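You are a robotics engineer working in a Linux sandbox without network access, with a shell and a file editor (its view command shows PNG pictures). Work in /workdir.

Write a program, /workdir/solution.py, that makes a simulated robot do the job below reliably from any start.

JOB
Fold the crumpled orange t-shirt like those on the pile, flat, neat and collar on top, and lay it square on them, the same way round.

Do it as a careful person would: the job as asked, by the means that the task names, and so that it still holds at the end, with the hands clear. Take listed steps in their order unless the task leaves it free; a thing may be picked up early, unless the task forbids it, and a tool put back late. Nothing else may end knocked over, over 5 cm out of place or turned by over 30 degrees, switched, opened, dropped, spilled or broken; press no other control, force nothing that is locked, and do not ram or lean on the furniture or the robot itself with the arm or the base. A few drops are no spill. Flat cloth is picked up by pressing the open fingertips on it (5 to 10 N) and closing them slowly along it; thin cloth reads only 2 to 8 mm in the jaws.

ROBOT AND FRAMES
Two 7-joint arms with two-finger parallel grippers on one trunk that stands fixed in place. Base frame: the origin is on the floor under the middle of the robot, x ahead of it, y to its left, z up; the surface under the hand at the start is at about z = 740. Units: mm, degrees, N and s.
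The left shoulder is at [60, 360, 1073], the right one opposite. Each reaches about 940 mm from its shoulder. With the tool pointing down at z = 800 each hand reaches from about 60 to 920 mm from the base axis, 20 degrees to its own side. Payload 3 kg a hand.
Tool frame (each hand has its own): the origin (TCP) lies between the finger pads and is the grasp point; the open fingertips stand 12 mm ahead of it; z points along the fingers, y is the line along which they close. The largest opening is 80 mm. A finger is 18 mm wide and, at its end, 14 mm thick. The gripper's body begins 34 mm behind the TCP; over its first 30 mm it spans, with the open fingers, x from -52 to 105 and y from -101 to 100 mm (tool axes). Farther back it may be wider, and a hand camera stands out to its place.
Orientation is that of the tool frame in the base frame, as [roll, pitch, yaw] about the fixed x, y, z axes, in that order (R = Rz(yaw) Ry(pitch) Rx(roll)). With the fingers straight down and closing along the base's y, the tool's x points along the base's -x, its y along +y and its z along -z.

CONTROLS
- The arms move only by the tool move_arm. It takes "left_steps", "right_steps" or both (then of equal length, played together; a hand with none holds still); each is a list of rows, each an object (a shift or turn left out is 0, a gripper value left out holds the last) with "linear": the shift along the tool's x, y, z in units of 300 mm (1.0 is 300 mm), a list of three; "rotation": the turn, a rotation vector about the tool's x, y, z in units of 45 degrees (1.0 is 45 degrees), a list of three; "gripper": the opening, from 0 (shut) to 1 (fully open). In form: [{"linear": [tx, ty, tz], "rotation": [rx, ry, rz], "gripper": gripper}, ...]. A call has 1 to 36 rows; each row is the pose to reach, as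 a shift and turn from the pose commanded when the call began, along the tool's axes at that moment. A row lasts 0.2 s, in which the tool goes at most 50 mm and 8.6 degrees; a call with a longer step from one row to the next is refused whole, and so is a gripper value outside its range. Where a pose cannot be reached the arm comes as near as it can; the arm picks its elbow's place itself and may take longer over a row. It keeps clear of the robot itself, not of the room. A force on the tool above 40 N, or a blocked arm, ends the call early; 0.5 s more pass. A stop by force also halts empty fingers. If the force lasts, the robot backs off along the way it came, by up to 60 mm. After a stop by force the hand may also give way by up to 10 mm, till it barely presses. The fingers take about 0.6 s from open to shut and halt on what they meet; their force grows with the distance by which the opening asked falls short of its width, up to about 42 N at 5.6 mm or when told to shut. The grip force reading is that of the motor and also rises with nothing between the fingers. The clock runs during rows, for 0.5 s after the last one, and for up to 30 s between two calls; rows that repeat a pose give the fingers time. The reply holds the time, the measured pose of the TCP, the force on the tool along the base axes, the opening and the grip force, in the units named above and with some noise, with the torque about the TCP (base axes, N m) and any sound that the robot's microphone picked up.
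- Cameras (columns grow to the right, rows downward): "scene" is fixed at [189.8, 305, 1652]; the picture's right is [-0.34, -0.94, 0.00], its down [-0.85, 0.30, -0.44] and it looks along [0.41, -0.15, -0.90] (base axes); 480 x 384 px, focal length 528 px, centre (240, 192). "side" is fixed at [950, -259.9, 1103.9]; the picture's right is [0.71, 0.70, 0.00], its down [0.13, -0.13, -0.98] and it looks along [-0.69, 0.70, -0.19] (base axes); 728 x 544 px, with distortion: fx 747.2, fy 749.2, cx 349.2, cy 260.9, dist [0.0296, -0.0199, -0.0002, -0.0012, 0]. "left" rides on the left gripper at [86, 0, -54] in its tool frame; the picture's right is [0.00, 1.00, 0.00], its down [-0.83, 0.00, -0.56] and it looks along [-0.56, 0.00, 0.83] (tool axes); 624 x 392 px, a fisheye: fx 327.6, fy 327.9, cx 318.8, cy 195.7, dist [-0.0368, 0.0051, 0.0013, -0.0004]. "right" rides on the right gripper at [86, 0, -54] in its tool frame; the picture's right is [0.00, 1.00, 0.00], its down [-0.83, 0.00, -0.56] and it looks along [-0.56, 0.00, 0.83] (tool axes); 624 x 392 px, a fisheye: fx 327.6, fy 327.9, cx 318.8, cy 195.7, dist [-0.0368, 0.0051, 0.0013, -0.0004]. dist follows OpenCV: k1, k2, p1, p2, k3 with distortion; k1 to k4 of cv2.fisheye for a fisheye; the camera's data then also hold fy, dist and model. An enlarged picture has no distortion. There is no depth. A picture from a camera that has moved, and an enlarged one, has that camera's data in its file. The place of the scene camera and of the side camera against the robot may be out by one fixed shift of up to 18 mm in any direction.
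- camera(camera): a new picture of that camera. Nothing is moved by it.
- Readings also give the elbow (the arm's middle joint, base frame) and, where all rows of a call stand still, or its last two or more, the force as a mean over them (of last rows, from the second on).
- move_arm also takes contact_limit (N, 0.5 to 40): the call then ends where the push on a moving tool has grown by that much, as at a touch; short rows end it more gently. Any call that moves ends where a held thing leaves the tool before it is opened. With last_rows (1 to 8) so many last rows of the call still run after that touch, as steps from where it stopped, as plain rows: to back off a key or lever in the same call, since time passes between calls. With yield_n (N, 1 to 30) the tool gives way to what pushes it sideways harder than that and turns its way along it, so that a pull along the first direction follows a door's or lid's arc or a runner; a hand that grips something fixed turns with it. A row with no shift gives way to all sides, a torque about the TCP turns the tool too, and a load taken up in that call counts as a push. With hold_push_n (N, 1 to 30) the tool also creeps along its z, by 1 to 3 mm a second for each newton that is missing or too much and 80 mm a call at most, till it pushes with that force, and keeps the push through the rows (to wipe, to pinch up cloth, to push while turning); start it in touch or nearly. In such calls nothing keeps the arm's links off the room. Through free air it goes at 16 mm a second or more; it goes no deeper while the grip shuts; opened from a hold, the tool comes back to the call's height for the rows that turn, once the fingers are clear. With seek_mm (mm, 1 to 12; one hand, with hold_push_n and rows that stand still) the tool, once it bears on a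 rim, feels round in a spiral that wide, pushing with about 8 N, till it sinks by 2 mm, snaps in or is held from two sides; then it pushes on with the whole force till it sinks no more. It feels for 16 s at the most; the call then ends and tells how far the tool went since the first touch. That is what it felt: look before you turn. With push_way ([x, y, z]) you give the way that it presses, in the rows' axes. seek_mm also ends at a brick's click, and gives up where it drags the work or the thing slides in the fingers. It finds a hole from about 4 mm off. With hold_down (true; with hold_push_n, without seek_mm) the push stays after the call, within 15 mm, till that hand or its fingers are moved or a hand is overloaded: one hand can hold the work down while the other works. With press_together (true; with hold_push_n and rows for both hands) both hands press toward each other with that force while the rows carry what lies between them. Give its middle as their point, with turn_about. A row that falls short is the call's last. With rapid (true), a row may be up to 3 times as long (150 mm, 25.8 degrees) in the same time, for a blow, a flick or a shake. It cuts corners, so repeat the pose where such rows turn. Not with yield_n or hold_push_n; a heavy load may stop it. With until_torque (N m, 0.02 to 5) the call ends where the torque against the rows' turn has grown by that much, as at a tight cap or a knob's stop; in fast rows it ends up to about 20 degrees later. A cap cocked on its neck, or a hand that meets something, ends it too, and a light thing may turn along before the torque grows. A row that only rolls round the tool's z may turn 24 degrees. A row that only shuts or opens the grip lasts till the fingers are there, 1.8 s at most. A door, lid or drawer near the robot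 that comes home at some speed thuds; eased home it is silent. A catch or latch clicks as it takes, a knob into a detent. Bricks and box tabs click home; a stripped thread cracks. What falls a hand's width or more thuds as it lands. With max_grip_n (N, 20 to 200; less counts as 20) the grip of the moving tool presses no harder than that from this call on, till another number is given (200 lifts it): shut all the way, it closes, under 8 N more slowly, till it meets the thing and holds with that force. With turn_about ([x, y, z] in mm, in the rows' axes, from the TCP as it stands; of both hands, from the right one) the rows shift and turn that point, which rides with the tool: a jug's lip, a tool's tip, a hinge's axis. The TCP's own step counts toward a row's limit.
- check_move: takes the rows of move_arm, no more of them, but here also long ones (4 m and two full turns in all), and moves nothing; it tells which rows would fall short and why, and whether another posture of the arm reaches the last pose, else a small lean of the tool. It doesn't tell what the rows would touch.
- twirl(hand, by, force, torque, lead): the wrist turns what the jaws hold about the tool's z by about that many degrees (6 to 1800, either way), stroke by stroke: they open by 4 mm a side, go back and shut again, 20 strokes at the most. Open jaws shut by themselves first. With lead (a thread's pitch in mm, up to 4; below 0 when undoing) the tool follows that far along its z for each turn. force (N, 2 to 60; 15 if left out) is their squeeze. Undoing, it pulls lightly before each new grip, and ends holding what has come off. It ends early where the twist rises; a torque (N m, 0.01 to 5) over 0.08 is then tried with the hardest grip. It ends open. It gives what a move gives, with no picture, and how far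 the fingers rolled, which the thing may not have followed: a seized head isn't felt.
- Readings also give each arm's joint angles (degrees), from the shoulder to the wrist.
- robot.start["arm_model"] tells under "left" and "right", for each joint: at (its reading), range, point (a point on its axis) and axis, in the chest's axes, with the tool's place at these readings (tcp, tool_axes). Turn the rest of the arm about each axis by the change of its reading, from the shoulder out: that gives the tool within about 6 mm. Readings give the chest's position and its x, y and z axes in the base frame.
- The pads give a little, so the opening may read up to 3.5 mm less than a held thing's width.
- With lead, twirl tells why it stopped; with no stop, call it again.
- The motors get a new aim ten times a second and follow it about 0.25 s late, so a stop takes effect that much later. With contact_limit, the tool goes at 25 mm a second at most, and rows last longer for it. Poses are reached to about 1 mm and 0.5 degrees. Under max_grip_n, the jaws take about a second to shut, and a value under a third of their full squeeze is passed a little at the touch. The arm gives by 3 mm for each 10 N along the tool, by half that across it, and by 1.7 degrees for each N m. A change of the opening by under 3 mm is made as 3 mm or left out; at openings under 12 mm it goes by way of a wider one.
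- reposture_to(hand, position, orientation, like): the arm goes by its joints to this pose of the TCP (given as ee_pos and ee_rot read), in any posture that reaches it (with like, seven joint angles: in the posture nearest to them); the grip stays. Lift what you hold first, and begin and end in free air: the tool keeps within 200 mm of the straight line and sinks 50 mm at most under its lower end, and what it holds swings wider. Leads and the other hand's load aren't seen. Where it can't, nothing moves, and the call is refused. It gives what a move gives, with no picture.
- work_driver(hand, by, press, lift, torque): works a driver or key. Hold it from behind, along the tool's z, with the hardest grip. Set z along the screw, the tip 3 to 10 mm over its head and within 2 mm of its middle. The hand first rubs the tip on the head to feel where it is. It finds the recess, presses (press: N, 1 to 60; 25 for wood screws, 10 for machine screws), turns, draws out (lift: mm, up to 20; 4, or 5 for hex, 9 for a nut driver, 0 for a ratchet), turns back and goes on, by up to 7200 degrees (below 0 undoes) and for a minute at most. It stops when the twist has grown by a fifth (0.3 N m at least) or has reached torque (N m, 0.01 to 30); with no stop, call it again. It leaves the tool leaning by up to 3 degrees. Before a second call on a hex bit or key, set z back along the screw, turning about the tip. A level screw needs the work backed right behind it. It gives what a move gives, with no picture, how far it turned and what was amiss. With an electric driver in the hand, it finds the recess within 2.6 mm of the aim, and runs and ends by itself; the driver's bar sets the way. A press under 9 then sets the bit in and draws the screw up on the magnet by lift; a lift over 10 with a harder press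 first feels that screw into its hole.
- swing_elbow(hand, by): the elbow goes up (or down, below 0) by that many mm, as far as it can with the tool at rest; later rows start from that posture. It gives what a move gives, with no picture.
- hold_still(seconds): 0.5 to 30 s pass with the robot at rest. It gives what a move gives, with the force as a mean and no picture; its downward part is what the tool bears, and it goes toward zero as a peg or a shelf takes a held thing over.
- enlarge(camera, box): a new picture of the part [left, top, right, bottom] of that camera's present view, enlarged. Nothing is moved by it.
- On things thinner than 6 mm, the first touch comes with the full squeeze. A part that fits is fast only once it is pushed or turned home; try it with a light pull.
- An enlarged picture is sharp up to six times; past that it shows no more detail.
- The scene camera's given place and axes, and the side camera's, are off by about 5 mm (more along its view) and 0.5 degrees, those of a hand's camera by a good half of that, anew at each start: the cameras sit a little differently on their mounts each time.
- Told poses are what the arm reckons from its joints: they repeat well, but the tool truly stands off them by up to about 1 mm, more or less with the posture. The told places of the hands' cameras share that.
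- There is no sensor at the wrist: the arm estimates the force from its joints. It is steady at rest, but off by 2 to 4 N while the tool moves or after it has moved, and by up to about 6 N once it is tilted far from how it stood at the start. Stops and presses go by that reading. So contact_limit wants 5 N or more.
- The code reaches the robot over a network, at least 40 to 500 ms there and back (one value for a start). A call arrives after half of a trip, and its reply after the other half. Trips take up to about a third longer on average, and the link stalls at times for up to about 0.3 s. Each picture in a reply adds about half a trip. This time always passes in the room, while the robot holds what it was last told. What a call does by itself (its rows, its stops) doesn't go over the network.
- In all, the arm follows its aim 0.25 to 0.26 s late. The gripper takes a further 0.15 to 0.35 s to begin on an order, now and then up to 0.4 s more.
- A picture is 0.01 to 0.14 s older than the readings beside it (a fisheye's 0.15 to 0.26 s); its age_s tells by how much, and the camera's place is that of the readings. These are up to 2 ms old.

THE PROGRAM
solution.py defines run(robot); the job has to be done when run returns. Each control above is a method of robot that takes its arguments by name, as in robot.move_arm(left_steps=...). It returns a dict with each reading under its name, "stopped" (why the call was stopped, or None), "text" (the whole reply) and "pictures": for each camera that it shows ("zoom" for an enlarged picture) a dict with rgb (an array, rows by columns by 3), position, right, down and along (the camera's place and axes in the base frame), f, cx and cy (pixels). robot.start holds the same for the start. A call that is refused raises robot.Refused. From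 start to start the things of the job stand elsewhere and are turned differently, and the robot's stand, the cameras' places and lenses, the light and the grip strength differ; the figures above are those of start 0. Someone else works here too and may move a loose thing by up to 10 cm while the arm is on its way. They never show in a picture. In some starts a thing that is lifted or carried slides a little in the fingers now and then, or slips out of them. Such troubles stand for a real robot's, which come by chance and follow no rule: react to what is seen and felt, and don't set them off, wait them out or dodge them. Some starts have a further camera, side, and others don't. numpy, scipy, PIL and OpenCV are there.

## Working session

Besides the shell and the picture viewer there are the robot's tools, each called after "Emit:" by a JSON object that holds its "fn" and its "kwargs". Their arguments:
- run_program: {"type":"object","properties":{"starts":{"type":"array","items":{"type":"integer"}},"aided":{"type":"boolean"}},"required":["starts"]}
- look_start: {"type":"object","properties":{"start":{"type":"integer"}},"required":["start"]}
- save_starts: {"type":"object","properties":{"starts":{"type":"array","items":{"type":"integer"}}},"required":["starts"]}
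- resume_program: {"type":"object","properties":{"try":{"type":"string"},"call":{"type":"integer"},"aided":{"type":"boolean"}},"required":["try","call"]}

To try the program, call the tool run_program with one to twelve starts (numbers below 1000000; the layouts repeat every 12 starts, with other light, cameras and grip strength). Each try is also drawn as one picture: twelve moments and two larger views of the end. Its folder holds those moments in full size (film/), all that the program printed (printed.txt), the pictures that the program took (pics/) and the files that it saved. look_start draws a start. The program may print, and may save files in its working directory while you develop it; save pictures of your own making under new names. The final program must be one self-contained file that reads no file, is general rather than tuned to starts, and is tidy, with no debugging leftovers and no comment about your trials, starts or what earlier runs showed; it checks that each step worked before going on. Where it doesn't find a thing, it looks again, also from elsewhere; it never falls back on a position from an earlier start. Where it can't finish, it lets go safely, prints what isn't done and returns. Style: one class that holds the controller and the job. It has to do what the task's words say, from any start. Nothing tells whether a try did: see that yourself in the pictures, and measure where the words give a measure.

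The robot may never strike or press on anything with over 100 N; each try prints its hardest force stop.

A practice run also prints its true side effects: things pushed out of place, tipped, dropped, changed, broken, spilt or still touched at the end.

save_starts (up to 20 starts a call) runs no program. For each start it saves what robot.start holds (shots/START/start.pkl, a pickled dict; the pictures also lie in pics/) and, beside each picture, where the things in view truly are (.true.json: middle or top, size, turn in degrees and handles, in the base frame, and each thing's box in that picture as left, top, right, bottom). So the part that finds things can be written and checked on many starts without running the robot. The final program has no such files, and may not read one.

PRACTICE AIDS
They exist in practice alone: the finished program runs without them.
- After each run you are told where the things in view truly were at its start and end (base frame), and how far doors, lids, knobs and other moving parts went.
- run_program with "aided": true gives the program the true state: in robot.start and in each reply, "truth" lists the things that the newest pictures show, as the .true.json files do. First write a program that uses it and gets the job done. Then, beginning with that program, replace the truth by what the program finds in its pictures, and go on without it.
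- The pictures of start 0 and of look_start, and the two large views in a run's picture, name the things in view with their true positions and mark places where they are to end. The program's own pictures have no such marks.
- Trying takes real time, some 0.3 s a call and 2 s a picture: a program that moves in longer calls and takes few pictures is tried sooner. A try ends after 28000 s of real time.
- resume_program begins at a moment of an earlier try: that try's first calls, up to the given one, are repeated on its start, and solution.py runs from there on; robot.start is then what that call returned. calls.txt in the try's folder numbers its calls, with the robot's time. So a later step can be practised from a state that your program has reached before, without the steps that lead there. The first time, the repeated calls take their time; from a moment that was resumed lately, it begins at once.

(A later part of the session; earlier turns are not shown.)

```bash
cd /workdir && sed -n 420,830p main.py
```

```text
        x, y, z = (rays @ np.float32(picture[axis]) for axis in ("right", "down", "along"))
        radius = np.hypot(x, y) + 1e-6
        angle = np.arctan2(radius, z)
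        scale = angle * np.polyval(np.float32([*picture["dist"][::-1], 1]), angle ** 2) / radius
        column = np.float32(picture["f"] * scale * x + picture["cx"] - 0.5)
        row = np.float32(picture["fy"] * scale * y + picture["cy"] - 0.5)
        rows, columns = picture["rgb"].shape[:2]
        seen = (column > 1) & (column < columns - 2) & (row > 1) & (row < rows - 2) & (angle < 1.05)
        # The open fingers hide the sides of the picture's lower part.
        seen &= (y < 0.27 * z) | ((np.abs(x) < 0.32 * z) & (y < 0.55 * z))
        steepness = rays[..., 2] ** 2 / np.sum(rays ** 2, axis=2)
        return cv2.remap(picture["rgb"], column, row, cv2.INTER_LINEAR).astype(np.float32), seen * (steepness ** 6 + 1e-6)

    def look(self, spots, height=6.0):
        """Look down with the hands' cameras at their spots (x, y); the result is a colour map of the table."""
        self.travel({hand: place((x - 60, y), 540, 0, (-15, 0)) for hand, (x, y) in spots.items()}, 80)
        colour = self.glance(spots, height)
        self.cloth = self.orange(colour)
        return colour

    def glance(self, hands, height):
        self.pictures = [self.robot.camera(camera=hand)["pictures"][hand] for hand in hands]
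        return self.merged(height)

    def merged(self, height):
        views = [self.seen_at(picture, MAP_X, MAP_Y, TABLE_Z + height) for picture in self.pictures]
        weight = sum(good for _, good in views)
        return sum(colour * good[..., None] for colour, good in views) / np.maximum(weight, 1e-9)[..., None]

    @staticmethod
    def orange(colour):
        return (colour[..., 0] - colour[..., 1]) / (colour.sum(axis=2) + 20) > 0.11

    def orange_share(self, hand, spot, radius, height, expected=False):
        """The share of the patch around a spot where the hand's camera sees cloth other than as expected."""
        colour = self.glance([hand], height)
        patch = (np.hypot(MAP_X - spot[0], MAP_Y - spot[1]) < radius) & colour.any(axis=2)
        share = np.count_nonzero(patch & (self.orange(colour) != expected)) / max(np.count_nonzero(patch), 1)
        self.note("share", hand, 100 * share, int(patch.sum()))
        return share

    def check_in_place(self, hand, pose):
        if self.orange_share(hand, pose, 50, pose[2] - TABLE_Z - FINGERTIP + 6, self.cloth) > 0.35:
            raise Setback("the shirt is no longer where it was seen")

    def over_corner(self, hand, opening):
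        """By the close view just taken, where the hand has the cloth's corner duly between its fingers."""
        frame = Frame(self.aim[hand][:2], heading(-self.closing(hand)))
        side = -np.sign(frame.of(self.middle)[1])
        cloth = self.orange(self.merged(7.0)) & (np.hypot(*frame.of_map()) < 60)
        w = np.clip(np.nan_to_num(middling(self.edge(cloth, frame, [-30, -25, -20], side)) - side * INSET), -10, 10)
        s = np.clip(np.nan_to_num(middling(self.end(cloth, frame, w + np.array([-9, 0, 9]), 1)) - (opening / 2 - 7)), -12, 12)
        self.note("bite", hand, s, w)
        return frame.at(s, w)

    def survey(self):
        """Find the table and the pile, from several places if need be."""
        middle = np.mean([self.aim[hand][1] for hand in HANDS])
        for x, y in ((510, middle), (620, middle + 50), (450, middle - 100), (450, middle + 200)):
            colour = self.look({"left": (x, y + 150), "right": (x, y - 350)}, 0.0)
            if self.find_pile():
                return self.find_table(colour)
        raise Setback("the pile is not in view")

    def find_table(self, colour):
        cloth = np.any(blobs(self.orange(colour), 40000), axis=0).astype(np.uint8)
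        grey = cv2.blur(colour.min(axis=2), (3, 3))
        bright = np.percentile(grey[(cv2.dilate(cloth, disc(60)) > cv2.dilate(cloth, disc(30)))], 60)
        top = (grey > 0.66 * bright) | (cv2.dilate(cloth, disc(12)) > 0)
        top = blobs(cv2.morphologyEx(top.astype(np.uint8), cv2.MORPH_OPEN, disc(10)))[0]
        self.near_edge = np.median(np.where(top, MAP_X, np.inf).min(axis=0)[top.any(axis=0)])
        front = top.any(axis=1) & (MAP_X[:, 0] < self.near_edge + 350)
        self.left_edge = np.median(np.where(top, MAP_Y, -np.inf).max(axis=1)[front])
        self.right_edge = np.median(np.where(top, MAP_Y, np.inf).min(axis=1)[front])
        self.note("table", self.near_edge, self.left_edge, self.right_edge)

    def find_pile(self):
        """Take the pile's place from the last look; tells whether it was seen whole."""
        found = []
        for mask in blobs(self.orange(self.merged(35.0)), 60000):
            frame, (length, width) = self.rectangle(mask, 0.0)
            if 320 < length < 440 and 250 < width < 340 and area_of(mask) > 0.8 * length * width and abs(frame.angle) < 45:
                found.append((frame, (length, width), mask))
        if found:
            self.pile, self.pile_size, mask = min(found, key=lambda pile: pile[0].origin[1])
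            self.pile_mask = cv2.dilate(mask.astype(np.uint8), disc(14)) > 0
            self.note("pile", self.pile.origin, self.pile.angle, np.array(self.pile_size))
        return bool(found)

    @staticmethod
    def rectangle(mask, angle_near):
        centre, (a, b), angle = cv2.minAreaRect(np.float32(outline_of(mask)))
        return Frame(centre, nearest_turn(angle if a > b else angle + 90, angle_near, 180.0)), (max(a, b), min(a, b))

    def shirt_in(self, colour):
        found = blobs(self.orange(colour) & ~self.pile_mask & (MAP_Y > self.right_edge))
        if not found:
            raise Setback("the shirt is not in view")
        self.note("map", colour, found[0])
        self.middle = points_of(found[0]).mean(axis=0)
        return found[0]

    def look_at_work(self, shift=(0.0, 0.0)):
        x, y = self.work + shift
        colour = self.look({"left": (x + 80, y + 500), "right": (x + 40, y)})
        self.find_pile()
        mask = self.shirt_in(colour)
        self.face_down &= self.print_frame(colour, mask) is None
        return mask

    def look_at_pile(self, height):
        self.rise(HANDS, 240)
        return self.look({"left": (self.work[0] + 10, 380), "right": self.pile.origin + [30, 0]}, height)

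    @staticmethod
    def print_frame(colour, mask):
        """The frame of the print on the chest, or None: a band of marks that are both darker and paler than the cloth."""
        def dip(grid, blur, radius):
            grid = cv2.GaussianBlur(grid, (0, 0), blur)
            return 1 - grid / np.maximum(cv2.morphologyEx(grid, cv2.MORPH_CLOSE, disc(radius)), 0.01)
        tint = (colour[..., 0] - colour[..., 2]) / (colour.sum(axis=2) + 20)
        ink = (np.minimum(dip(colour[..., 0], 0.8, 14), dip(tint, 1.2, 20)) > 0.13) & (cv2.erode(mask.astype(np.uint8), disc(14)) > 0)
        ink, middle, marks = points_of(ink), points_of(mask).mean(axis=0), np.arange(-400.0, 401.0, CELL)
        best = 110.0, None
        for angle in np.arange(-90.0, 90.0, 1.5) if len(ink) > best[0] else ():
            frame = Frame(middle, angle)
            counts = np.histogram2d(*frame.of(ink), [marks, marks])[0].astype(np.float32)
            # The roots favour marks that are spread over the whole band, as a wrinkle's shadow is not.
            part = np.sqrt(np.abs(cv2.boxFilter(counts, -1, (17, 5), normalize=False)))
            score = sum(np.roll(part, (i, j), (0, 1)) for i in (-5, 0, 5) for j in (-25, -8, 8, 25)) ** 2 / 12
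            i, j = np.unravel_index(score.argmax(), score.shape)
            if score[i, j] > best[0]:
                best = score[i, j], Frame(frame.at(marks[i] + CELL / 2, marks[j] + CELL / 2), angle)
        return best[1]

    @staticmethod
    def tips(mask):
        """The pointed ends of an outline, most prominent first."""
        outline, middle = outline_of(mask), points_of(mask).mean(axis=0)
        kernel = disc(70).astype(np.float32)
        around = cv2.filter2D(mask.astype(np.float32), -1, kernel / kernel.sum())
        score = np.linalg.norm(outline - middle, axis=1) - 400 * sample(around, outline)
        found = []
        while len(found) < 4 and np.isfinite(score.max()):
            found.append(outline[np.argmax(score)])
            score[np.linalg.norm(outline - found[-1], axis=1) < 200] = -np.inf
        return found

    @staticmethod
    def inward(mask, tip, radius=50):
        cloth = points_of(mask)
        return heading(cloth[np.linalg.norm(cloth - tip, axis=1) < radius].mean(axis=0) - tip)

    @staticmethod
    def edge(mask, frame, s, side):
        """For each s, the outermost w of the cloth on that side (+1 or -1)."""
        w = side * np.arange(450.0, -450.0, -1.0)
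        inside = sample(mask, frame.at(np.asarray(s, float)[:, None], w[None, :]))
        return np.where(inside.any(axis=1), w[inside.argmax(axis=1)], np.nan)

    @staticmethod
    def end(mask, frame, w, side):
        """For each w, the outermost s of the cloth at that end (+1 or -1)."""
        s = side * np.arange(900.0, -900.0, -1.0)
        inside = sample(mask, frame.at(s[None, :], np.asarray(w, float)[:, None]))
        return np.where(inside.any(axis=1), s[inside.argmax(axis=1)], np.nan)

    @staticmethod
    def known(measure):
        if not np.all(np.isfinite(measure)):
            raise Setback("an edge of the shirt is missing")
        return measure

    def side(self, mask, frame, s, side):
        """The w of the cloth's edge on that side, around s."""
        return self.known(middling(self.edge(mask, frame, s + np.arange(-24.0, 25.0, 6.0), side)))

    @staticmethod
    def straight(s, w):
        s, w = s[np.isfinite(w)], w[np.isfinite(w)]
        if len(s) < 5:
            raise Setback("an edge of the shirt is missing")
        i, j = np.triu_indices(len(s), len(s) // 3)
        slope = np.median((w[j] - w[i]) / (s[j] - s[i]))
        return slope, np.median(w - slope * s)

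    @staticmethod
    def well_inside(mask, point, margin):
        """The nearest point that has cloth all around it."""
        inner = points_of(cv2.erode(mask.astype(np.uint8), disc(margin)) > 0)
        if not len(inner):
            raise Setback("too little of the shirt is in view")
        return inner[np.argmin(np.linalg.norm(inner - point, axis=1))]

    def chest_frame(self, mask, toward=90.0, flank_weight=1.0):
        """The frame at the collar of a shirt that lies about that way, and how well collar and right flank fit its outline."""
        depth = sum(cv2.distanceTransform(side.astype(np.uint8), cv2.DIST_L2, 5) for side in (mask, ~mask)) * CELL - CELL / 2
        nearness = 1 / (1 + (depth / 6) ** 2)
        parts = dotted(COLLAR, 6), dotted(FLANK, 14)
        rough = Frame((0, 0), toward)
        s, w = rough.of(outline_of(mask))
        origins = rough.at(*np.meshgrid(s.max() + np.arange(-50, 30, 2), np.arange(w.min(), w.max(), 4))).reshape(-1, 2)
        best = (0.0,)
        for angle in toward + np.arange(-24.0, 25.0, 1.5):
            fits = [sample(nearness, origins[:, None] + Frame((0, 0), angle).at(*part.T)).mean(axis=1) for part in parts]
            score = fits[0] + flank_weight * fits[1]
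            i = np.argmax(score)
            if score[i] > best[0]:
                best = score[i], Frame(origins[i], angle), fits[0][i], fits[1][i]
        self.note("chest", best[1].origin, best[1].angle, 100 * best[2], 100 * best[3])
        return best[1:]

    def hem_frame(self, mask):
        """The frame at the far corner of the hem, how much of that corner is missing, and the hem's slant."""
        outline = outline_of(mask)
        frame = Frame(outline[np.argmax(outline @ unit(-50))], 90.0)
        for _ in range(2):
            s, w = np.arange(30.0, 300.0, 10.0), np.arange(40.0, 220.0, 10.0)
            side, hem = self.straight(s, self.edge(mask, frame, s, -1)), self.straight(w, self.end(mask, frame, w, -1))
            frame = Frame(frame.at(np.polyval(hem, side[1]), side[1]), frame.angle + np.degrees(np.arctan(side[0])))
        missing = np.linalg.norm(outline - frame.origin, axis=1).min()
        self.note("hem", frame.origin, frame.angle, missing, np.degrees(hem[0]))
        return frame, missing, np.degrees(hem[0])

    @staticmethod
    def sleeve_tip(mask, chest):
        outline = outline_of(mask & (MAP_Y > chest.origin[1] - 330))
        return outline[np.argmax(outline @ unit(chest.angle - 80))]

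    def packet_frame(self, mask):
        """The frame, length and width of the folded shirt, from the middle of its right end."""
        frame, size = self.rectangle(mask, 90.0)
        for _ in range(2):
            s = np.arange(40 - size[0] / 2, size[0] / 2 - 80, 10.0)
            near, far = (self.straight(s, self.edge(mask, frame, s, side)) for side in (1, -1))
            frame = Frame(frame.at(0, (near[1] + far[1]) / 2), frame.angle + np.degrees((near[0] + far[0]) / 2))
        w = np.arange(-100.0, 101.0, 10.0)
        first, last = self.known((middling(self.end(mask, frame, w, -1)), np.fmax.reduce(self.end(mask, frame, w, 1))))
        self.note("packet", frame.at(first, 0), frame.angle, last - first, near[1] - far[1], np.degrees(near[0] - far[0]))
        return Frame(frame.at(first, 0), frame.angle), last - first, near[1] - far[1]

    # ---------------------------------------------------------------- the job

    def pile_side(self):
        return self.pile.origin[1] + self.pile_size[1] / 2

    def choose_workplace(self):
        """Where the middle of the hem is to lie: beside the pile, on the table and in reach of both hands."""
        x = max(self.near_edge + 150, 530.0)
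        easy, utmost = (352 - np.sqrt(reach ** 2 - (x + 60) ** 2) for reach in (790, 875))
        y = min(max(easy, self.pile_side() + 90), max(utmost, self.left_edge - LENGTH - 20))
        x_most = 60 + np.sqrt(818 ** 2 - min(y + 25 + 360, 818) ** 2) - 215
        self.work = np.array([max(self.near_edge + 150, min(x_most, x)), y])
        self.note("work", self.work)

    def tip_grip(self, hand, mask, tip, depth):
        inward = self.inward(mask, tip)
        return place(tip + depth * unit(inward), 0, nearest_turn(inward, FACING[hand], 180.0))

    def hem_grips(self, mask):
        """The grips at the two most pointed ends, if one straight edge as long as the hem joins them."""
        right, left = sorted(self.tips(mask)[:2], key=lambda tip: tip[1])
        bow = np.linalg.norm(np.linspace(right, left, 12)[:, None] - outline_of(mask), axis=2).min(axis=1).max()
        self.note("tips", np.linalg.norm(left - right), bow)
        if 370 < np.linalg.norm(left - right) < 520 and bow < 75 and left[1] - right[1] > 200:
            return {"left": self.tip_grip("left", mask, left, 25), "right": self.tip_grip("right", mask, right, 22)}
        return None

    def shake_out(self, mask):
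        """Spread the shirt by the corners of its hem."""
        self.pinch(self.hem_grips(mask), 36, 40, 6)
        span = min(np.linalg.norm(self.aim["left"][:2] - self.aim["right"][:2]) + 5, 420)
        self.turn_crosswise(self.draw_out(span, LENGTH - 15, 340), 0.0)

    def take_tip(self, mask):
        """Begin anew from the most pointed end that is in reach."""
        grips = [(hand, self.tip_grip(hand, mask, tip, 25)) for tip in self.tips(mask) for hand in HANDS[::-1]]
        self.pinch(dict([next((grip for grip in grips if self.seated(*grip) is not None), grips[0])]), 40, 50, 7)
        self.open_out()

    def open_out(self):
        """Find the lowest end of the shirt that one hand holds, and spread it between both ends or leave that end out to be taken.

        From lowest end to lowest end, the hold changes between a corner of the hem and the opposite sleeve or shoulder.
        """
        self.face_down, self.flips, self.on_pile = False, 0, False
        hand, = self.holding
        length = self.hang_up(hand)
        if hand == "left" or length < LENGTH - 10 or self.hold_failed or self.pile_home is not None:
            self.put_down(hand, length)
            return
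        self.hold_failed, spot = True, self.aim[hand][:2]
        self.trail(hand, length, spot, (340, spot[1] - 90))
        self.untwist(hand, self.aim[hand])
        mask = self.shirt_in(self.look({"left": (min(spot[0], 620), spot[1] + 160)}))
        outline = outline_of(mask)
        self.pinch({"left": self.tip_grip("left", mask, outline[np.argmax(outline @ (spot - self.aim[hand][:2]))], 28)}, PINCH, 50, 7)
        self.turn_crosswise(self.draw_out(min(length, 750) - 55, 2 * HALF_WIDTH, self.near_edge + 70), 52.0)

    def hang_up(self, hand):
        """Let the shirt hang from one hand where both can reach, and measure its length with the other hand's camera."""
        other, toward = ("left", -60.0) if hand == "right" else ("right", 60.0)
        y = max(self.pile_side() + 140, 0)
        view = Frame((min(self.farthest_x(each, y, HIGHEST) for each in HANDS) - 10, y), toward)
        self.rise([hand], 450)
        self.travel({other: place(view.at(-400, 0), 170, toward, 50 * unit(toward))}, 80)
        self.untwist(hand, self.aim[hand])
        self.carry({hand: [place(view.origin, HIGHEST, FACING[hand])]}, 40, ease=6)
        self.state = self.robot.hold_still(seconds=1.0)
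        across, height = np.meshgrid(np.arange(-150.0, 150.0, CELL), np.arange(330.0, 0.0, -CELL))
        colour, weight = self.seen_at(self.robot.camera(camera=other)["pictures"][other], *view.at(0, across).transpose(2, 0, 1), TABLE_Z + height)
        parts = cv2.connectedComponents((self.orange(colour) & (weight > 0)).astype(np.uint8))[1]
        hanging = np.isin(parts, np.flatnonzero(np.bincount(parts[height > 200])[1:] > 200) + 1)
        length = HIGHEST - height[hanging].min(initial=height.max())
        self.note("hands")
        self.note("length", length)
        return length

    def trail(self, hand, length, start, end):
        """Lower the hanging shirt while drawing it along, so that its lowest part lies stretched out."""
        way = np.subtract(end, start)
        self.carry({hand: [place(start + along * way, min(length + 20, HIGHEST) - down * np.linalg.norm(way), FACING[hand])
                           for along, down in ((0, 0), (0.1, 0.1), (0.55, 0.35), (1, 0.72))]}, 36, ease=3)

    def put_down(self, hand, length):
        """Leave the hanging shirt in a heap, with its lowest end in the right hand's reach."""
        x, y = self.aim[hand][:2]
        x = min(x, SHOULDER["right"][0] + np.sqrt(750 ** 2 - min(y - SHOULDER["right"][1], 600) ** 2))
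        heap = self.near_edge + 160, min(y + 230, self.left_edge - 160)
        self.trail(hand, length, (x, y), heap)
        self.carry({hand: [place(heap, 120, FACING[hand])]}, 36, ease=2)
        self.let_go([hand])

    def draw_out(self, span, length, end):
        """Lift the shirt, which hangs that long, and draw it out toward the robot; the right hand keeps its hold. Gives where its chest lies."""
        y = np.clip(200.0, self.pile_side() + 390, self.left_edge - span / 2 - 55)
        ys = {"left": y + span / 2, "right": y - span / 2}
        far = min(self.farthest_x(hand, ys[hand], length + 45) for hand in HANDS) - 20

        def way(hand, *stations):
            return [place((x, ys[hand]), length + up, FACING[hand]) for x, up in stations]
        self.carry({hand: [self.shifted(hand, up=100), *way(hand, (far - 160, -55), (far - 60, 45), (far, 35))] for hand in HANDS}, ease=6)
        self.note("snap")
        self.carry({hand: way(hand, (far - 30, -20), (far - 230, -125), (end, -345)) for hand in HANDS}, ease=3)
        self.let_go(["left"])
        self.carry({"right": [self.shifted("right", (-20, -70), -50)]})
        return end + 290, y - 20

    def turn_crosswise(self, spot, toward):
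        """With the hem in the right hand, take the shoulder on that side as well, and lay the shirt along the table's edge."""
        colour = self.look({"left": (min(spot[0], 670), spot[1])})
        mask = self.shirt_in(colour)
        self.face_down, self.flips = self.print_frame(colour, mask) is None, 0
        chest, collar_fit, _ = self.chest_frame(mask, toward, toward / 100)
        if collar_fit < 0.62:
            raise Setback("the collar does not show")
        spot = self.well_inside(mask, chest.at(-62, -146), 28)
        self.note("shoulder", spot, chest.of(spot), self.face_down)
        self.pinch({"left": place(spot, 0, toward)}, WIDE_PINCH)
        self.turn_over(LENGTH + chest.of(spot)[0], 440.0, 90, max(self.work[1] - 45, self.pile_side() + 100), (-155, -240))

    def turn_over(self, span, hem_drop, left_yaw, hem_y, ends):
        """Lift the shirt by shoulder and hem till it hangs, and draw it toward the robot, to `ends` from the workplace's x."""
        ys, yaws = {"right": hem_y + 15, "left": hem_y + 15 + span}, {"left": left_yaw, "right": 90}
        drops = {"left": 380.0, "right": hem_drop}
        # The farther the shirt is dragged, the flatter it lies.
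        touch = min(self.farthest_x("left", ys["left"] - 50, 500) - 85, self.farthest_x("right", ys["right"], hem_drop + 60) - 50, self.work[0] + 310)
        # The sleeve lands trailing toward the hem. The hem's corner lands before the rest of the lower edge, or it is turned under.
        landing = {"left": [(90, -60, SLEEVE + 60), (150, -65, SLEEVE + 35), (110, -50, SLEEVE - 5), (15, 0, 24), (-35, 0, -8)],
                   "right": [(50, -60, SLEEVE + 30), (60, -65, 100), (40, -50, 60), (-5, 0, -3), (-55, 0, -30)]}
        ways = {}
        for hand, end in zip(HANDS, ends):
            home = max(self.work[0] + end, SHOULDER[hand][0] + np.sqrt(max(290 ** 2 - (ys[hand] - SHOULDER[hand][1]) ** 2, 0)))
            stations = [(touch + x, y, drops[hand] + height) for x, y, height in landing[hand]]
            stations += [(touch + along * (home - touch), 0, up * drops[hand]) for along, up in ((0.31, 0.81), (0.7, 0.47), (0.94, 0.17))]
            stations += [(home, 0, 24), (max(home, 2 * self.near_edge - home), 0, 16)]
            ways[hand] = [place((min(x, self.farthest_x(hand, ys[hand] + y, height) - 5), ys[hand] + y), height, yaws[hand]) for x, y, height in stations]
        self.carry({hand: [self.shifted(hand, up=60), raised((self.aim[hand] + way[0]) / 2, 130), *way[:2]] for hand, way in ways.items()}, 40, ease=6)
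        self.note("touch", touch - self.work[0], span)
        self.carry({hand: way[2:] for hand, way in ways.items()}, 32, ease=2)
        self.let_go(HANDS, (-25, 0))
        self.face_down = not self.face_down

    def fold_near_side(self, mask):
        """Pinch the ends of the far crease and turn the shirt over: that side then lies folded, next to the robot."""
        self.flips, self.smoothed = self.flips + 1, False
        chest, _, _ = self.chest_frame(mask)
        hem, _, _ = self.hem_frame(mask)
        fingers = np.array([-1, 0, 1]) * (WIDE_PINCH / 2 + 4)
        shoulder = max(-152.0, self.side(mask, chest, -80, -1) + 12)
        flap = 12.0 if shoulder > -152 else HALF_WIDTH - 146
        top = self.known(np.fmin.reduce(self.end(mask, chest, fingers[int(flap < 30):] + shoulder, 1))) - 14
        bottom = self.known(np.fmax.reduce(self.end(mask, hem, fingers[int(flap < 30):] + flap, -1))) + 22
        spots = {"left": chest.at(top, shoulder), "right": hem.at(bottom, flap)}
        line = spots["left"] - spots["right"]
        self.note("spots", spots["left"], spots["right"], np.linalg.norm(line))
        self.pinch({hand: place(spots[hand], 0, heading(line) + turn) for hand, turn in (("left", -180), ("right", 0))}, WIDE_PINCH, least=3.3)
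        self.turn_over(LENGTH + top - bottom + 30, 362.0, -90, self.work[1], (-160, -160) if self.face_down else (-122, -127))

    @staticmethod
    def arc(crease, way, length, height):
        """The poses that carry an edge over the crease's pose, along the unit vector `way`."""
        return [crease + [*way * length * along, height + length * up, 0, 0, 0]
                for along, up in ((-0.75, 0.45), (-0.4, 0.72), (0, 0.82), (0.45, 0.68), (0.8, 0.35), (1, 0))]

    def lay_flaw(self, mask):
        """How far the shirt with one side folded is from its due shape; up to 1 is good."""
        chest, collar_fit, flank_fit = self.chest_frame(mask)
        hem, missing, slant = self.hem_frame(mask)
        flaws = [(1 - collar_fit) / 0.3, (1 - flank_fit) / 0.55, abs(self.side(mask, chest, -90, 1) - WIDTH_AT_CHEST / 2) / 11,
                 abs(self.side(mask, hem, 70, 1) - HALF_WIDTH - WIDTH_AT_HEM / 2) / 18, missing / 14, abs(slant) / 5,
```

```bash
cd /workdir && sed -n 830,1210p main.py
```

```text
                 abs(self.side(mask, hem, 70, 1) - HALF_WIDTH - WIDTH_AT_HEM / 2) / 18, missing / 14, abs(slant) / 5,
                 self.sleeve_pleat(mask, chest) / 30]
        self.note("lay flaws", np.array(flaws))
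        return max(flaws)

    def sleeve_pleat(self, mask, chest):
        return SLEEVE_TIP + chest.of(self.sleeve_tip(mask, chest))[1]

    def smooth_sleeve(self, mask):
        """Draw the far sleeve out to where it lies on a flat shirt."""
        self.smoothed = True
        chest, _, _ = self.chest_frame(mask)
        tip, due = self.sleeve_tip(mask, chest), chest.at(-172, 36 - SLEEVE_TIP)
        self.note("sleeve", chest.angle, chest.of(tip), due)
        self.pinch({"left": place(tip + [-6, 16] @ chest.axes, 0, chest.angle - 132)})
        self.carry({"left": [self.shifted("left", up=10), self.shifted("left", due - self.aim["left"][:2], 16)]}, 16)
        self.let_go(["left"], -30 * chest.axes[1])

    def fold_far_side(self, mask):
        """Take the far sleeve and the far corner of the hem, and lay them over the back."""
        chest, _, _ = self.chest_frame(mask)
        hem, _, _ = self.hem_frame(mask)
        # The crease is aimed wide by what its rounding takes up.
        at_chest = 0.7 * self.side(mask, chest, -90, 1) - 0.85 * WIDTH_AT_CHEST - 5
        ends = [chest.at(-600, self.side(mask, chest, -600, 1) - WIDTH_AT_HEM - 14), chest.at(-90, at_chest)]
        crease = Frame(ends[1], heading(ends[1] - ends[0]))
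        edges = {"left": self.sleeve_tip(mask, chest) - 6 * crease.axes[0], "right": hem.at(22, 0)}
        bites = {"left": 38, "right": 30}
        pleats = {"left": np.clip(self.sleeve_pleat(mask, chest), 0, 30), "right": 0}
        self.note("spots", *crease.of(edges["left"]), *crease.of(edges["right"]), pleats["left"])
        # The sleeve stays flat only if the fingers close across its upper seam.
        self.pinch({hand: place(edges[hand] + (bites[hand] - PINCH / 2) * crease.axes[1], 0, crease.angle + turn)
                    for hand, turn in (("left", -132), ("right", 0))})
        ways = {}
        for hand in HANDS:
            s, w = crease.of(edges[hand]) - [0, pleats[hand]]
            ways[hand] = np.array(self.arc(place(crease.at(s, 0), 0, 0), crease.axes[1], -w - bites[hand] - 2, 13))
            # A grip that is askew to the crease is mirrored by the fold.
            yaw = self.aim[hand][3]
            ways[hand][:, 3] = np.linspace(yaw, 2 * nearest_turn(crease.angle, yaw, 180.0) - yaw, len(ways[hand]))
        self.carry(ways, 28, ease=2)
        self.note("snap")
        self.let_go(HANDS, 45 * crease.axes[1])

    @staticmethod
    def abreast(frame, hand, s, w, height, tilt=0.0):
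        """The pose of a hand at the folded shirt's end, tilted along s; one behind the other, the hands lean apart."""
        stretch, aloft = np.linalg.norm(frame.at(s, -abs(w)) - SHOULDER["left"][:2]), np.interp(height, [20, 90], [0, 1])
        if hand == "left":
            low, high = np.interp(stretch, [510, 590], [14, 0]), np.interp(stretch, [700, 780], [20, 0])
        else:
            low, high = -15, np.interp(stretch, [700, 780, 830], [-8, -15, -27])
        lean = tilt * frame.axes[0] + (low + aloft * (high - low)) * frame.axes[0, 1] * frame.axes[1]
        return place(frame.at(s, w), height, frame.angle - (90 if hand == "right" else 270), lean)

    def corners(self, mask, frame, end):
        """Where each hand takes that end (+1 or -1) of the folded shirt, as (s, w) on its edge."""
        rough = self.known(middling(self.end(mask, frame, np.arange(-100.0, 101.0, 10.0), end)))
        found = {}
        for hand, side in (("left", -1), ("right", 1)):
            w = self.side(mask, frame, rough - end * 47, side) - side * INSET
            found[hand] = np.array([self.known(middling(self.end(mask, frame, w + np.arange(-8.0, 9.0, 4.0), end))), w])
        self.note("corners", *found.values())
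        return found

    def strip_flaw(self, mask):
        """How far the shirt with both sides folded is from its due shape; up to 1 is good."""
        frame, length, _ = self.packet_frame(mask)
        chest, collar_fit, _ = self.chest_frame(mask)
        s = np.linspace(40, length - 48, 12)
        due = np.interp(s, [75, length - 90], [WIDTH_AT_HEM, WIDTH_AT_CHEST]) / 2
        bulge = self.known(np.array([side * self.edge(mask, frame, s, side) - due for side in (1, -1)]))
        flaws = [(1 - collar_fit) / 0.35, abs(frame.of(chest.origin)[1]) / 18, bulge.max() / 14, -bulge.min() / 19]
        self.note("strip flaws", np.array(flaws), np.int32(bulge).tolist())
        return max(flaws)

    def fold_in_half(self, mask):
        """Draw the strip along till both hands will reach its shoulders, and lay the hem on them."""
        frame, _, _ = self.packet_frame(mask)
        hem, shoulders = self.corners(mask, frame, -1), self.corners(mask, frame, 1)
        self.pinch({hand: self.abreast(frame, hand, s + HEM_BITE / 2 - 5, w, 0) for hand, (s, w) in hem.items()}, HEM_BITE + 10, 22, 6, 3.3, 0.5)
        askew = {hand: self.aim[hand][3] - self.abreast(frame, hand, 0, 0, 0)[3] for hand in HANDS}
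        # Held square, the hem draws the strip straight.
        hem = {hand: (np.mean([s for s, _ in hem.values()]), frame.of(self.aim[hand][:2])[1]) for hand in HANDS}
        s, w = shoulders["right"]
        draw = next((draw for draw in range(15, 500, 5) if self.seated("right", self.abreast(frame, "right", s - draw - 8, w, 8, -10), 0) is not None), 500)
        pile = frame.of(self.pile.at(0, self.pile_size[1] / 2))[0]
        draw = min(draw, s - pile - 345)
        # Near the pile the hem is drawn upward, so that it stays clear of it.
        height = np.interp(pile - hem["right"][0] + draw, [-80, 0, 100, 260], [50, 100, 150, 230])
        sag = np.interp(height, [50, 110, 150, 230], [4, 14, 32, 66])
        drawn = {hand: self.abreast(frame, hand, s + HEM_BITE + sag - draw, w, height) + [0, 0, 0, askew[hand], 0, 0] for hand, (s, w) in hem.items()}
        self.note("draw", draw, height, self.reaching("left", drawn["left"])[1])
        self.carry({hand: [(self.aim[hand] + drawn[hand]) / 2 + [*frame.axes[0] * (sag + draw / 2) / 2, 0.35 * height, 0, 0, 0], drawn[hand]] for hand in HANDS}, 25, ease=2)
        self.note("snap")
        length = np.mean([shoulders[hand][0] - hem[hand][0] for hand in HANDS]) / 2 - HEM_BITE - 12
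        ways = {hand: np.array(self.arc(self.abreast(frame, hand, s + HEM_BITE + length - draw, w, 0), frame.axes[0], length, 20)[:4]) for hand, (s, w) in hem.items()}
        for hand, way in ways.items():
            way[:, 3] += askew[hand] * np.array([0.7, 0.3, 0, -0.4])
        self.carry({hand: way[int(height > 140):] for hand, way in ways.items()}, 28, ease=2)
        s, w = frame.of_map()
        window = (np.abs(s - shoulders["right"][0] + draw) < 110) & (np.abs(w) < 220)
        shoulders = self.corners(self.shirt_in(self.glance(HANDS, 6.0) * window[..., None]), frame, 1)
        aside = np.mean([shoulders[hand][1] - 1.04 * hem[hand][1] for hand in HANDS])
        self.carry({hand: [self.abreast(frame, hand, s - HEM_BITE - short, 1.04 * hem[hand][1] + aside, height) - [0, 0, 0, askew[hand], 0, 0]
                           for short, height in ((55, 110), (10, 40), (2, 19))] for hand, (s, _) in shoulders.items()}, 25, ease=2)
        self.note("snap")
        self.let_go(HANDS, 48 * frame.axes[0])

    def push_pile(self, aside, most_lean):
        """Push the pile to the left (or, below 0, to the right) with both fingertips on its lowest shirt."""
        side = np.sign(aside)
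        reach = self.pile_size[1] / 2 + 15

        def pose(push, height, lean):
            return place(self.pile.at(10, side * (push - reach)), height, self.pile.angle + 89, lean * self.pile.axes[1])
        # On the way back the lean keeps the gripper's body off the shirt that has been laid on top.
        leans = range(-most_lean if side < 0 else 0, 0)
        lean = next((lean for lean in leans if np.allclose(self.reaching("right", pose(-35, 6, lean))[0], pose(-35, 6, lean))), 0)
        height = 4.5 + most_lean / 10
        self.travel({"right": pose(-30, 150, lean)}, 80)
        self.carry({"right": [pose(-25, height - 1, lean)]}, 30, ease=2)
        self.move({"right": [pose(abs(aside), height + PUSH_RISE, lean)]}, PUSH_SPEED, ease=3)
        self.note("snap")
        self.pile = Frame(self.pile.at(0, self.pile.of(self.aim["right"][:2])[1] + side * reach), self.pile.angle)
        back = -35 * side * self.pile.axes[1]
        self.move({"right": [self.shifted("right", back, 8), self.shifted("right", 1.4 * back, 150)]}, 30)

    def bring_pile(self, goal):
        for most_lean in (30, 20, 20, 30, 20, 12):
            if abs(self.pile.of(goal)[1]) > 20:
                self.push_pile(self.pile.of(goal)[1], most_lean)
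                self.look_at_pile(9.0)
                self.find_pile()
        if abs(self.pile.of(goal)[1]) > 35:
            raise Setback("the pile does not slide to its place")

    def return_pile(self):
        if self.pile_home is not None:
            self.bring_pile(self.pile_home)
            self.pile_home = None

    def fetch_pile(self, mask):
        """Slide the pile toward the folded shirt till the left hand reaches its far corner, and look at both."""
        self.look_at_pile(9.0)
        self.find_pile()
        if self.pile_home is None:
            self.pile_home = self.pile.origin
        room = self.pile.of(outline_of(mask))[1].min() - self.pile_size[1] / 2 - 30
        need = next((aside for aside in range(0, 900, 5) if np.linalg.norm(self.pile.at(PRINT_AT + PRINT_TO_GRIP, 118 + aside) - SHOULDER["left"][:2]) < 812), room)
        self.note("aside", need, room)
        self.bring_pile(self.pile.at(0, max(min(room, need), 0)))
        return self.shirt_in(self.merged(9.0))

    def lift_packet(self, mask):
        """Scoop up shoulders and hem together and begin to lift them; gives the frame, the hanging length and each hand's w."""
        frame, _, _ = self.packet_frame(mask)
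        corners = self.corners(mask, frame, 1)
        self.pinch({hand: self.abreast(frame, hand, s - PACKET_BITE / 2 + 5, w, 0, -4) for hand, (s, w) in corners.items()}, PACKET_BITE + 10, 36, 6, 3.0, 0.5)
        grips = dict(self.aim)
        askew = {hand: np.array([0, 0, 0, grips[hand][3] - self.abreast(frame, hand, 0, 0, 0)[3], 0, 0]) for hand in HANDS}
        hang = np.mean([s for s, _ in corners.values()]) - PACKET_BITE
        frame = Frame(frame.at(0, np.mean([frame.of(grip[:2])[1] for grip in grips.values()])), frame.angle)
        ws = {hand: 1.02 * frame.of(grip[:2])[1] for hand, grip in grips.items()}
        rising = {hand: self.abreast(frame, hand, hang - 5, w, 50) + askew[hand] for hand, w in ws.items()}
        self.carry({hand: [rising[hand], self.abreast(frame, hand, 0.85 * hang, w, 0.4 * hang)] for hand, w in ws.items()}, 32, ease=2)
        self.note("hands")
        if max(self.orange_share(hand, frame.at(0.85 * hang + 55, 0.76 * w), 12, 4.0) for hand, w in ws.items()) > 0.4:
            self.carry({hand: [rising[hand], raised(grips[hand], 10)] for hand in HANDS}, 25, ease=2)
            self.let_go(HANDS, PACKET_BITE * frame.axes[0])
            raise Setback("a shoulder stayed on the table")
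        return frame, hang, ws, askew

    def recheck_pile(self):
        """With the shirt hanging over it, see whether the pile is still where it was."""
        ahead = MAP_X - self.aim["right"][0]
        window = (np.abs(ahead) > 100) & (np.abs(MAP_Y - self.pile.origin[1]) < 280) & (MAP_Y > self.right_edge)
        for part in blobs(self.orange(self.glance(HANDS, 35.0)) & window, 15000)[:1]:
            frame, _ = self.rectangle(part, 0.0)
            frame = Frame(frame.origin, nearest_turn(frame.angle, self.pile.angle, 90.0))
            s, w = frame.of(outline_of(part))
            now = Frame(frame.at(np.sign(ahead[part].mean()) * (s.max() - self.pile_size[0] / 2), 0), frame.angle)
            self.note("recheck", now.origin - self.pile.origin, now.angle - self.pile.angle, np.ptp(w))
            if abs(np.ptp(w) - self.pile_size[1]) < 25 and np.linalg.norm(now.origin - self.pile.origin) > 20:
                self.pile_home = self.pile_home + now.origin - self.pile.origin
                self.pile = now

    def top_frame(self):
        """The frame on the pile in which the hands stand abreast: s runs from the collar to the fold."""
        return Frame(self.pile.at(0, 2), self.pile.angle + 180)

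    def hang_straight(self, frame, hang, ws):
        """Raise one hand and lower the other till the shirt hangs straight; gives the length that hangs from each."""
        hangs = dict.fromkeys(HANDS, hang)
        for _ in range(3):
            self.state = self.robot.hold_still(seconds=0.5)
            ends = {}
            for hand, w in ws.items():
                cloth = self.orange(self.glance([hand], HANGING)) & (self.pile.of_map()[1] > self.pile_size[1] / 2 + 15)
                ends[hand] = self.known(np.fmax.reduce(np.sign(w) * self.edge(cloth, frame, np.arange(-40, 41, 4), np.sign(w))))
            aside = (ends["right"] - ends["left"]) / 2
            self.note("hanging", ends, hangs)
            if sum(ends.values()) > 340 or abs(aside) > 60:
                raise Setback("the folded shirt has fallen open")
            if abs(aside) < 4:
                break
            hangs = {hand: hang + np.clip(hangs[hand] - hang - aside * w / hang, -22, 22) for hand, w in ws.items()}
            self.carry({hand: [self.abreast(frame, hand, 0, w, HANGING + hangs[hand])] for hand, w in ws.items()}, 4, ease=3)
        return hangs

    def lay_on_pile(self, mask):
        """Lift the folded shirt till it hangs, set its fold at the pile's near edge and lay it forward."""
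        frame, hang, ws, askew = self.lift_packet(self.fetch_pile(mask))
        top = self.top_frame()
        x, y = frame.at(0.2 * hang, 0)
        beside = 560, max(y, self.pile_side() + 205), top.angle
        turning = [Frame((x, y), angle) for x, y, angle in np.linspace((x, y, frame.angle), beside, 6)]
        self.carry({hand: [self.abreast(frame, hand, 0.6 * hang, w, 0.68 * hang),
                           *[self.abreast(turned, hand, 0, w, HANGING + hang) for turned in turning]] for hand, w in ws.items()}, 32, ease=4)
        self.note("hands")
        hangs = self.hang_straight(turning[-1], hang, ws)
        if not -25 < self.twist("right") < 40:
            self.twist_right_arm(10)
        self.carry({hand: [self.abreast(top, hand, top.origin[0] - 510, w, PILE_HEIGHT + hangs[hand] + 50)] for hand, w in ws.items()}, 32, ease=4)
        # A twisted upper arm and tilted hands keep the right elbow from backing out to the side.
        for _ in range(3):
            if not 16 < self.twist("right") < 45:
                self.twist_right_arm(40)
        self.note("snap")
        self.on_pile = True
        self.recheck_pile()
        top, touch = self.top_frame(), hang - 5 - LANDING
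        self.carry({hand: [self.abreast(top, hand, touch, w, PILE_HEIGHT + hangs[hand] + 45, 25)] for hand, w in ws.items()}, 25, ease=4)
        stations = (0, 1.1), (0.02, 0.98), (0.22, 0.875), (0.54, 0.64), (0.77, 0.41), (0.94, 0.19), (1, 0.07)
        self.carry({hand: [self.abreast(top, hand, touch - along * (hangs[hand] - 5), w, PILE_HEIGHT + up * hangs[hand], 25 * (1 - along))
                           - along * askew[hand] for along, up in stations] for hand, w in ws.items()}, 25, ease=2)
        self.note("snap")
        self.let_go(HANDS, -(PACKET_BITE + 5) * top.axes[0])

    def inspect(self):
        """Look at the shirt on the pile; gives the frame of its print, or None, and the sides on which it juts out."""
        colour = self.look_at_pile(50.0)
        found = [mask for mask in blobs(self.orange(colour)) if sample(mask, self.pile.origin)]
        if not found:
            raise Setback("the pile is not in view")
        self.note("map", colour, found[0])
        logo = self.print_frame(colour, found[0])
        s, w = self.pile.of(outline_of(found[0]))
        extent = {"collar": s.max(), "fold": -s.min(), "left": w.max(), "right": -w.min()}
        self.note("print")
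        self.note("inspect", logo and self.pile.of(logo.origin), logo and logo.angle - self.pile.angle, np.array(list(extent.values())) + [6, 0, 0, 0],
                  "front", self.end(found[0], self.pile, [125, 110, 76, 0, -76, -110, -125], 1) + 6, "back", self.end(found[0], self.pile, [110, 0, -110], -1),
                  "left", self.edge(found[0], self.pile, [-150, 0, 120], 1), "right", self.edge(found[0], self.pile, [-150, 0, 120], -1))
        return logo, [side for side in extent if extent[side] > MOST_EXTENT[side]]

    def draw_out_chest(self, logo):
        """Pinch the chest behind the shoulders and draw it forward over the hem, which stays behind."""
        top, ws = self.top_frame(), {"left": -110, "right": 110}
        at, skew = self.pile.of(logo.origin)[0], np.radians(logo.angle - self.pile.angle) / 2
        self.middle = self.pile.at(-150, 0)
        # The front finger stays put, so that it does not sweep the hem into the grip.
        self.pinch({hand: self.abreast(top, hand, -at - PRINT_TO_GRIP - skew * w, w, PILE_HEIGHT, -2) for hand, w in ws.items()}, 40, 36, 5, 2.0, -1)
        grips = {hand: top.of(self.aim[hand][:2]) for hand in HANDS}
        self.carry({hand: [self.abreast(top, hand, s - along * (PRINT_AT - at - skew * w - 29), 1.02 * w, PILE_HEIGHT + height)
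                           for along, height in ((0.05, 38), (0.88, 38), (1, 12))] for hand, (s, w) in grips.items()}, 16, ease=2)
        self.note("hands")
        self.let_go(HANDS, -20 * top.axes[0])

    def pat_flat(self):
        """Press down the rounded folds along both sides and across the near end."""
        half = [(s, 116, 90) for s in (95, 58, -15, -52, -100)] + [(-160, w, 0) for w in (80, 43)]
        poses = [place(self.pile.at(s, side * w), PILE_HEIGHT, self.pile.angle + turn) for side in (1, -1) for s, w, turn in half[::side]]
        self.travel({"right": raised(poses[0], 130)}, 60)
        poses = [self.seated("right", pose, 0) for pose in poses]
        for pose in (pose for pose in poses if pose is not None):
            self.carry({"right": [self.shifted("right", up=pose[2] + 72 - self.aim["right"][2]), raised(pose, 72), raised(pose, 25)]}, 32)
            self.move({"right": [raised(pose, 3)]}, 4, contact_limit=10)
            self.note("pat", self.pile.of(pose[:2]), pose[3:])

    def lies_square(self, logo, jutting):
        return (logo is not None and not jutting and abs(logo.angle - self.pile.angle) < 10
                and np.abs(self.pile.of(logo.origin) - [PRINT_AT, 0]).max() < 28)

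    def square_up(self):
        """Bring the shirt on the pile to its length and pat it flat; tells whether it then lies square."""
        logo, jutting = self.inspect()
        for _ in range(2):
            if logo is not None and self.pile.of(logo.origin)[0] < PRINT_AT - 24:
                self.draw_out_chest(logo)
                logo, jutting = self.inspect()
        if logo is None:
            return False
        self.pat_flat()
        return self.lies_square(*self.inspect())

    def take_off_pile(self):
        print("Trying again: the shirt does not lie square on the pile")
        self.on_pile, self.middle = False, self.pile.at(-100, 0)
        self.pinch({"right": place(self.pile.at(20, 0), PILE_HEIGHT, FACING["right"])}, WIDE_PINCH, 50, 7)
        self.open_out()

    def next_step(self, mask):
        """The step that the shirt's outline calls for."""
        frame, (length, width) = self.rectangle(mask, 90.0)
        crosswise = abs(frame.angle - 90) < 25
        folded = crosswise and self.face_down and width < 335 and area_of(mask) > 0.82 * length * width
        if folded and 300 < length < 420:
            return self.lay_on_pile
        if not (crosswise and 590 < length < 760 and area_of(mask) > 150000 and self.flips <= MOST_FLIPS):
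            return self.shake_out if self.untouched and self.hem_grips(mask) else self.take_tip
        leeway = 0.8 + 0.2 * self.flips
        if folded and self.strip_flaw(mask) < leeway:
            return self.fold_in_half
        if not folded and self.face_down and self.flips:
            if not self.smoothed and 28 < self.sleeve_pleat(mask, self.chest_frame(mask)[0]) < 95:
                return self.smooth_sleeve
            if self.lay_flaw(mask) < leeway:
                return self.fold_far_side
        return self.fold_near_side

    def loosen(self):
        """After a setback, a hand that has not lifted the cloth lets go, and of two that have, the left."""
        loose = {hand for hand in self.holding if self.aim[hand][2] < TABLE_Z + 45 + 50 * self.on_pile}
        if loose or len(self.holding) == 2:
            self.let_go(loose or ["left"])

    def advance(self, setbacks):
        """Look and take one step, after so many setbacks in a row; tells whether the shirt is done."""
        self.loosen()
        if self.holding:
            self.note("STEP", "open_out", self.flips, self.face_down)
            self.open_out()
        elif self.on_pile:
            if setbacks < 3 and self.square_up():
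                return True
            self.take_off_pile()
        else:
            if self.pile_home is None:
                self.choose_workplace()
            mask = self.look_at_work(min(30 * setbacks, 120) * unit(135 * setbacks))
            step = self.next_step(mask) if setbacks < 3 else self.take_tip
            self.note("STEP", step.__name__, self.flips, self.face_down)
            if step == self.lay_on_pile or self.pile_home is None:
                step(mask)
            else:
                self.return_pile()
        return False

    def fold(self):
        setbacks = 0
        while setbacks < MOST_SETBACKS and self.state["time"] < MOST_SECONDS:
            try:
                if self.advance(setbacks):
                    return
                setbacks = 0
            except (Setback, self.robot.Refused) as trouble:
                print("Trying again:", trouble)
                self.note("SETBACK", trouble)
                setbacks += 1
        raise Setback("the shirt is not folded neatly on the pile")

    def empty_hands(self):
        self.loosen()
        for hand in list(self.holding):
            self.put_down(hand, self.hang_up(hand))
        self.rise(HANDS, 240)

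    def run(self):
        for steps in ((self.survey, self.fold), (self.empty_hands,), (self.return_pile,)):
            try:
                for step in steps:
                    step()
            except (Setback, self.robot.Refused) as trouble:
                print("Not done:", trouble)
        self.note("end")


def run(robot):
    ShirtFolder(robot).run()
```

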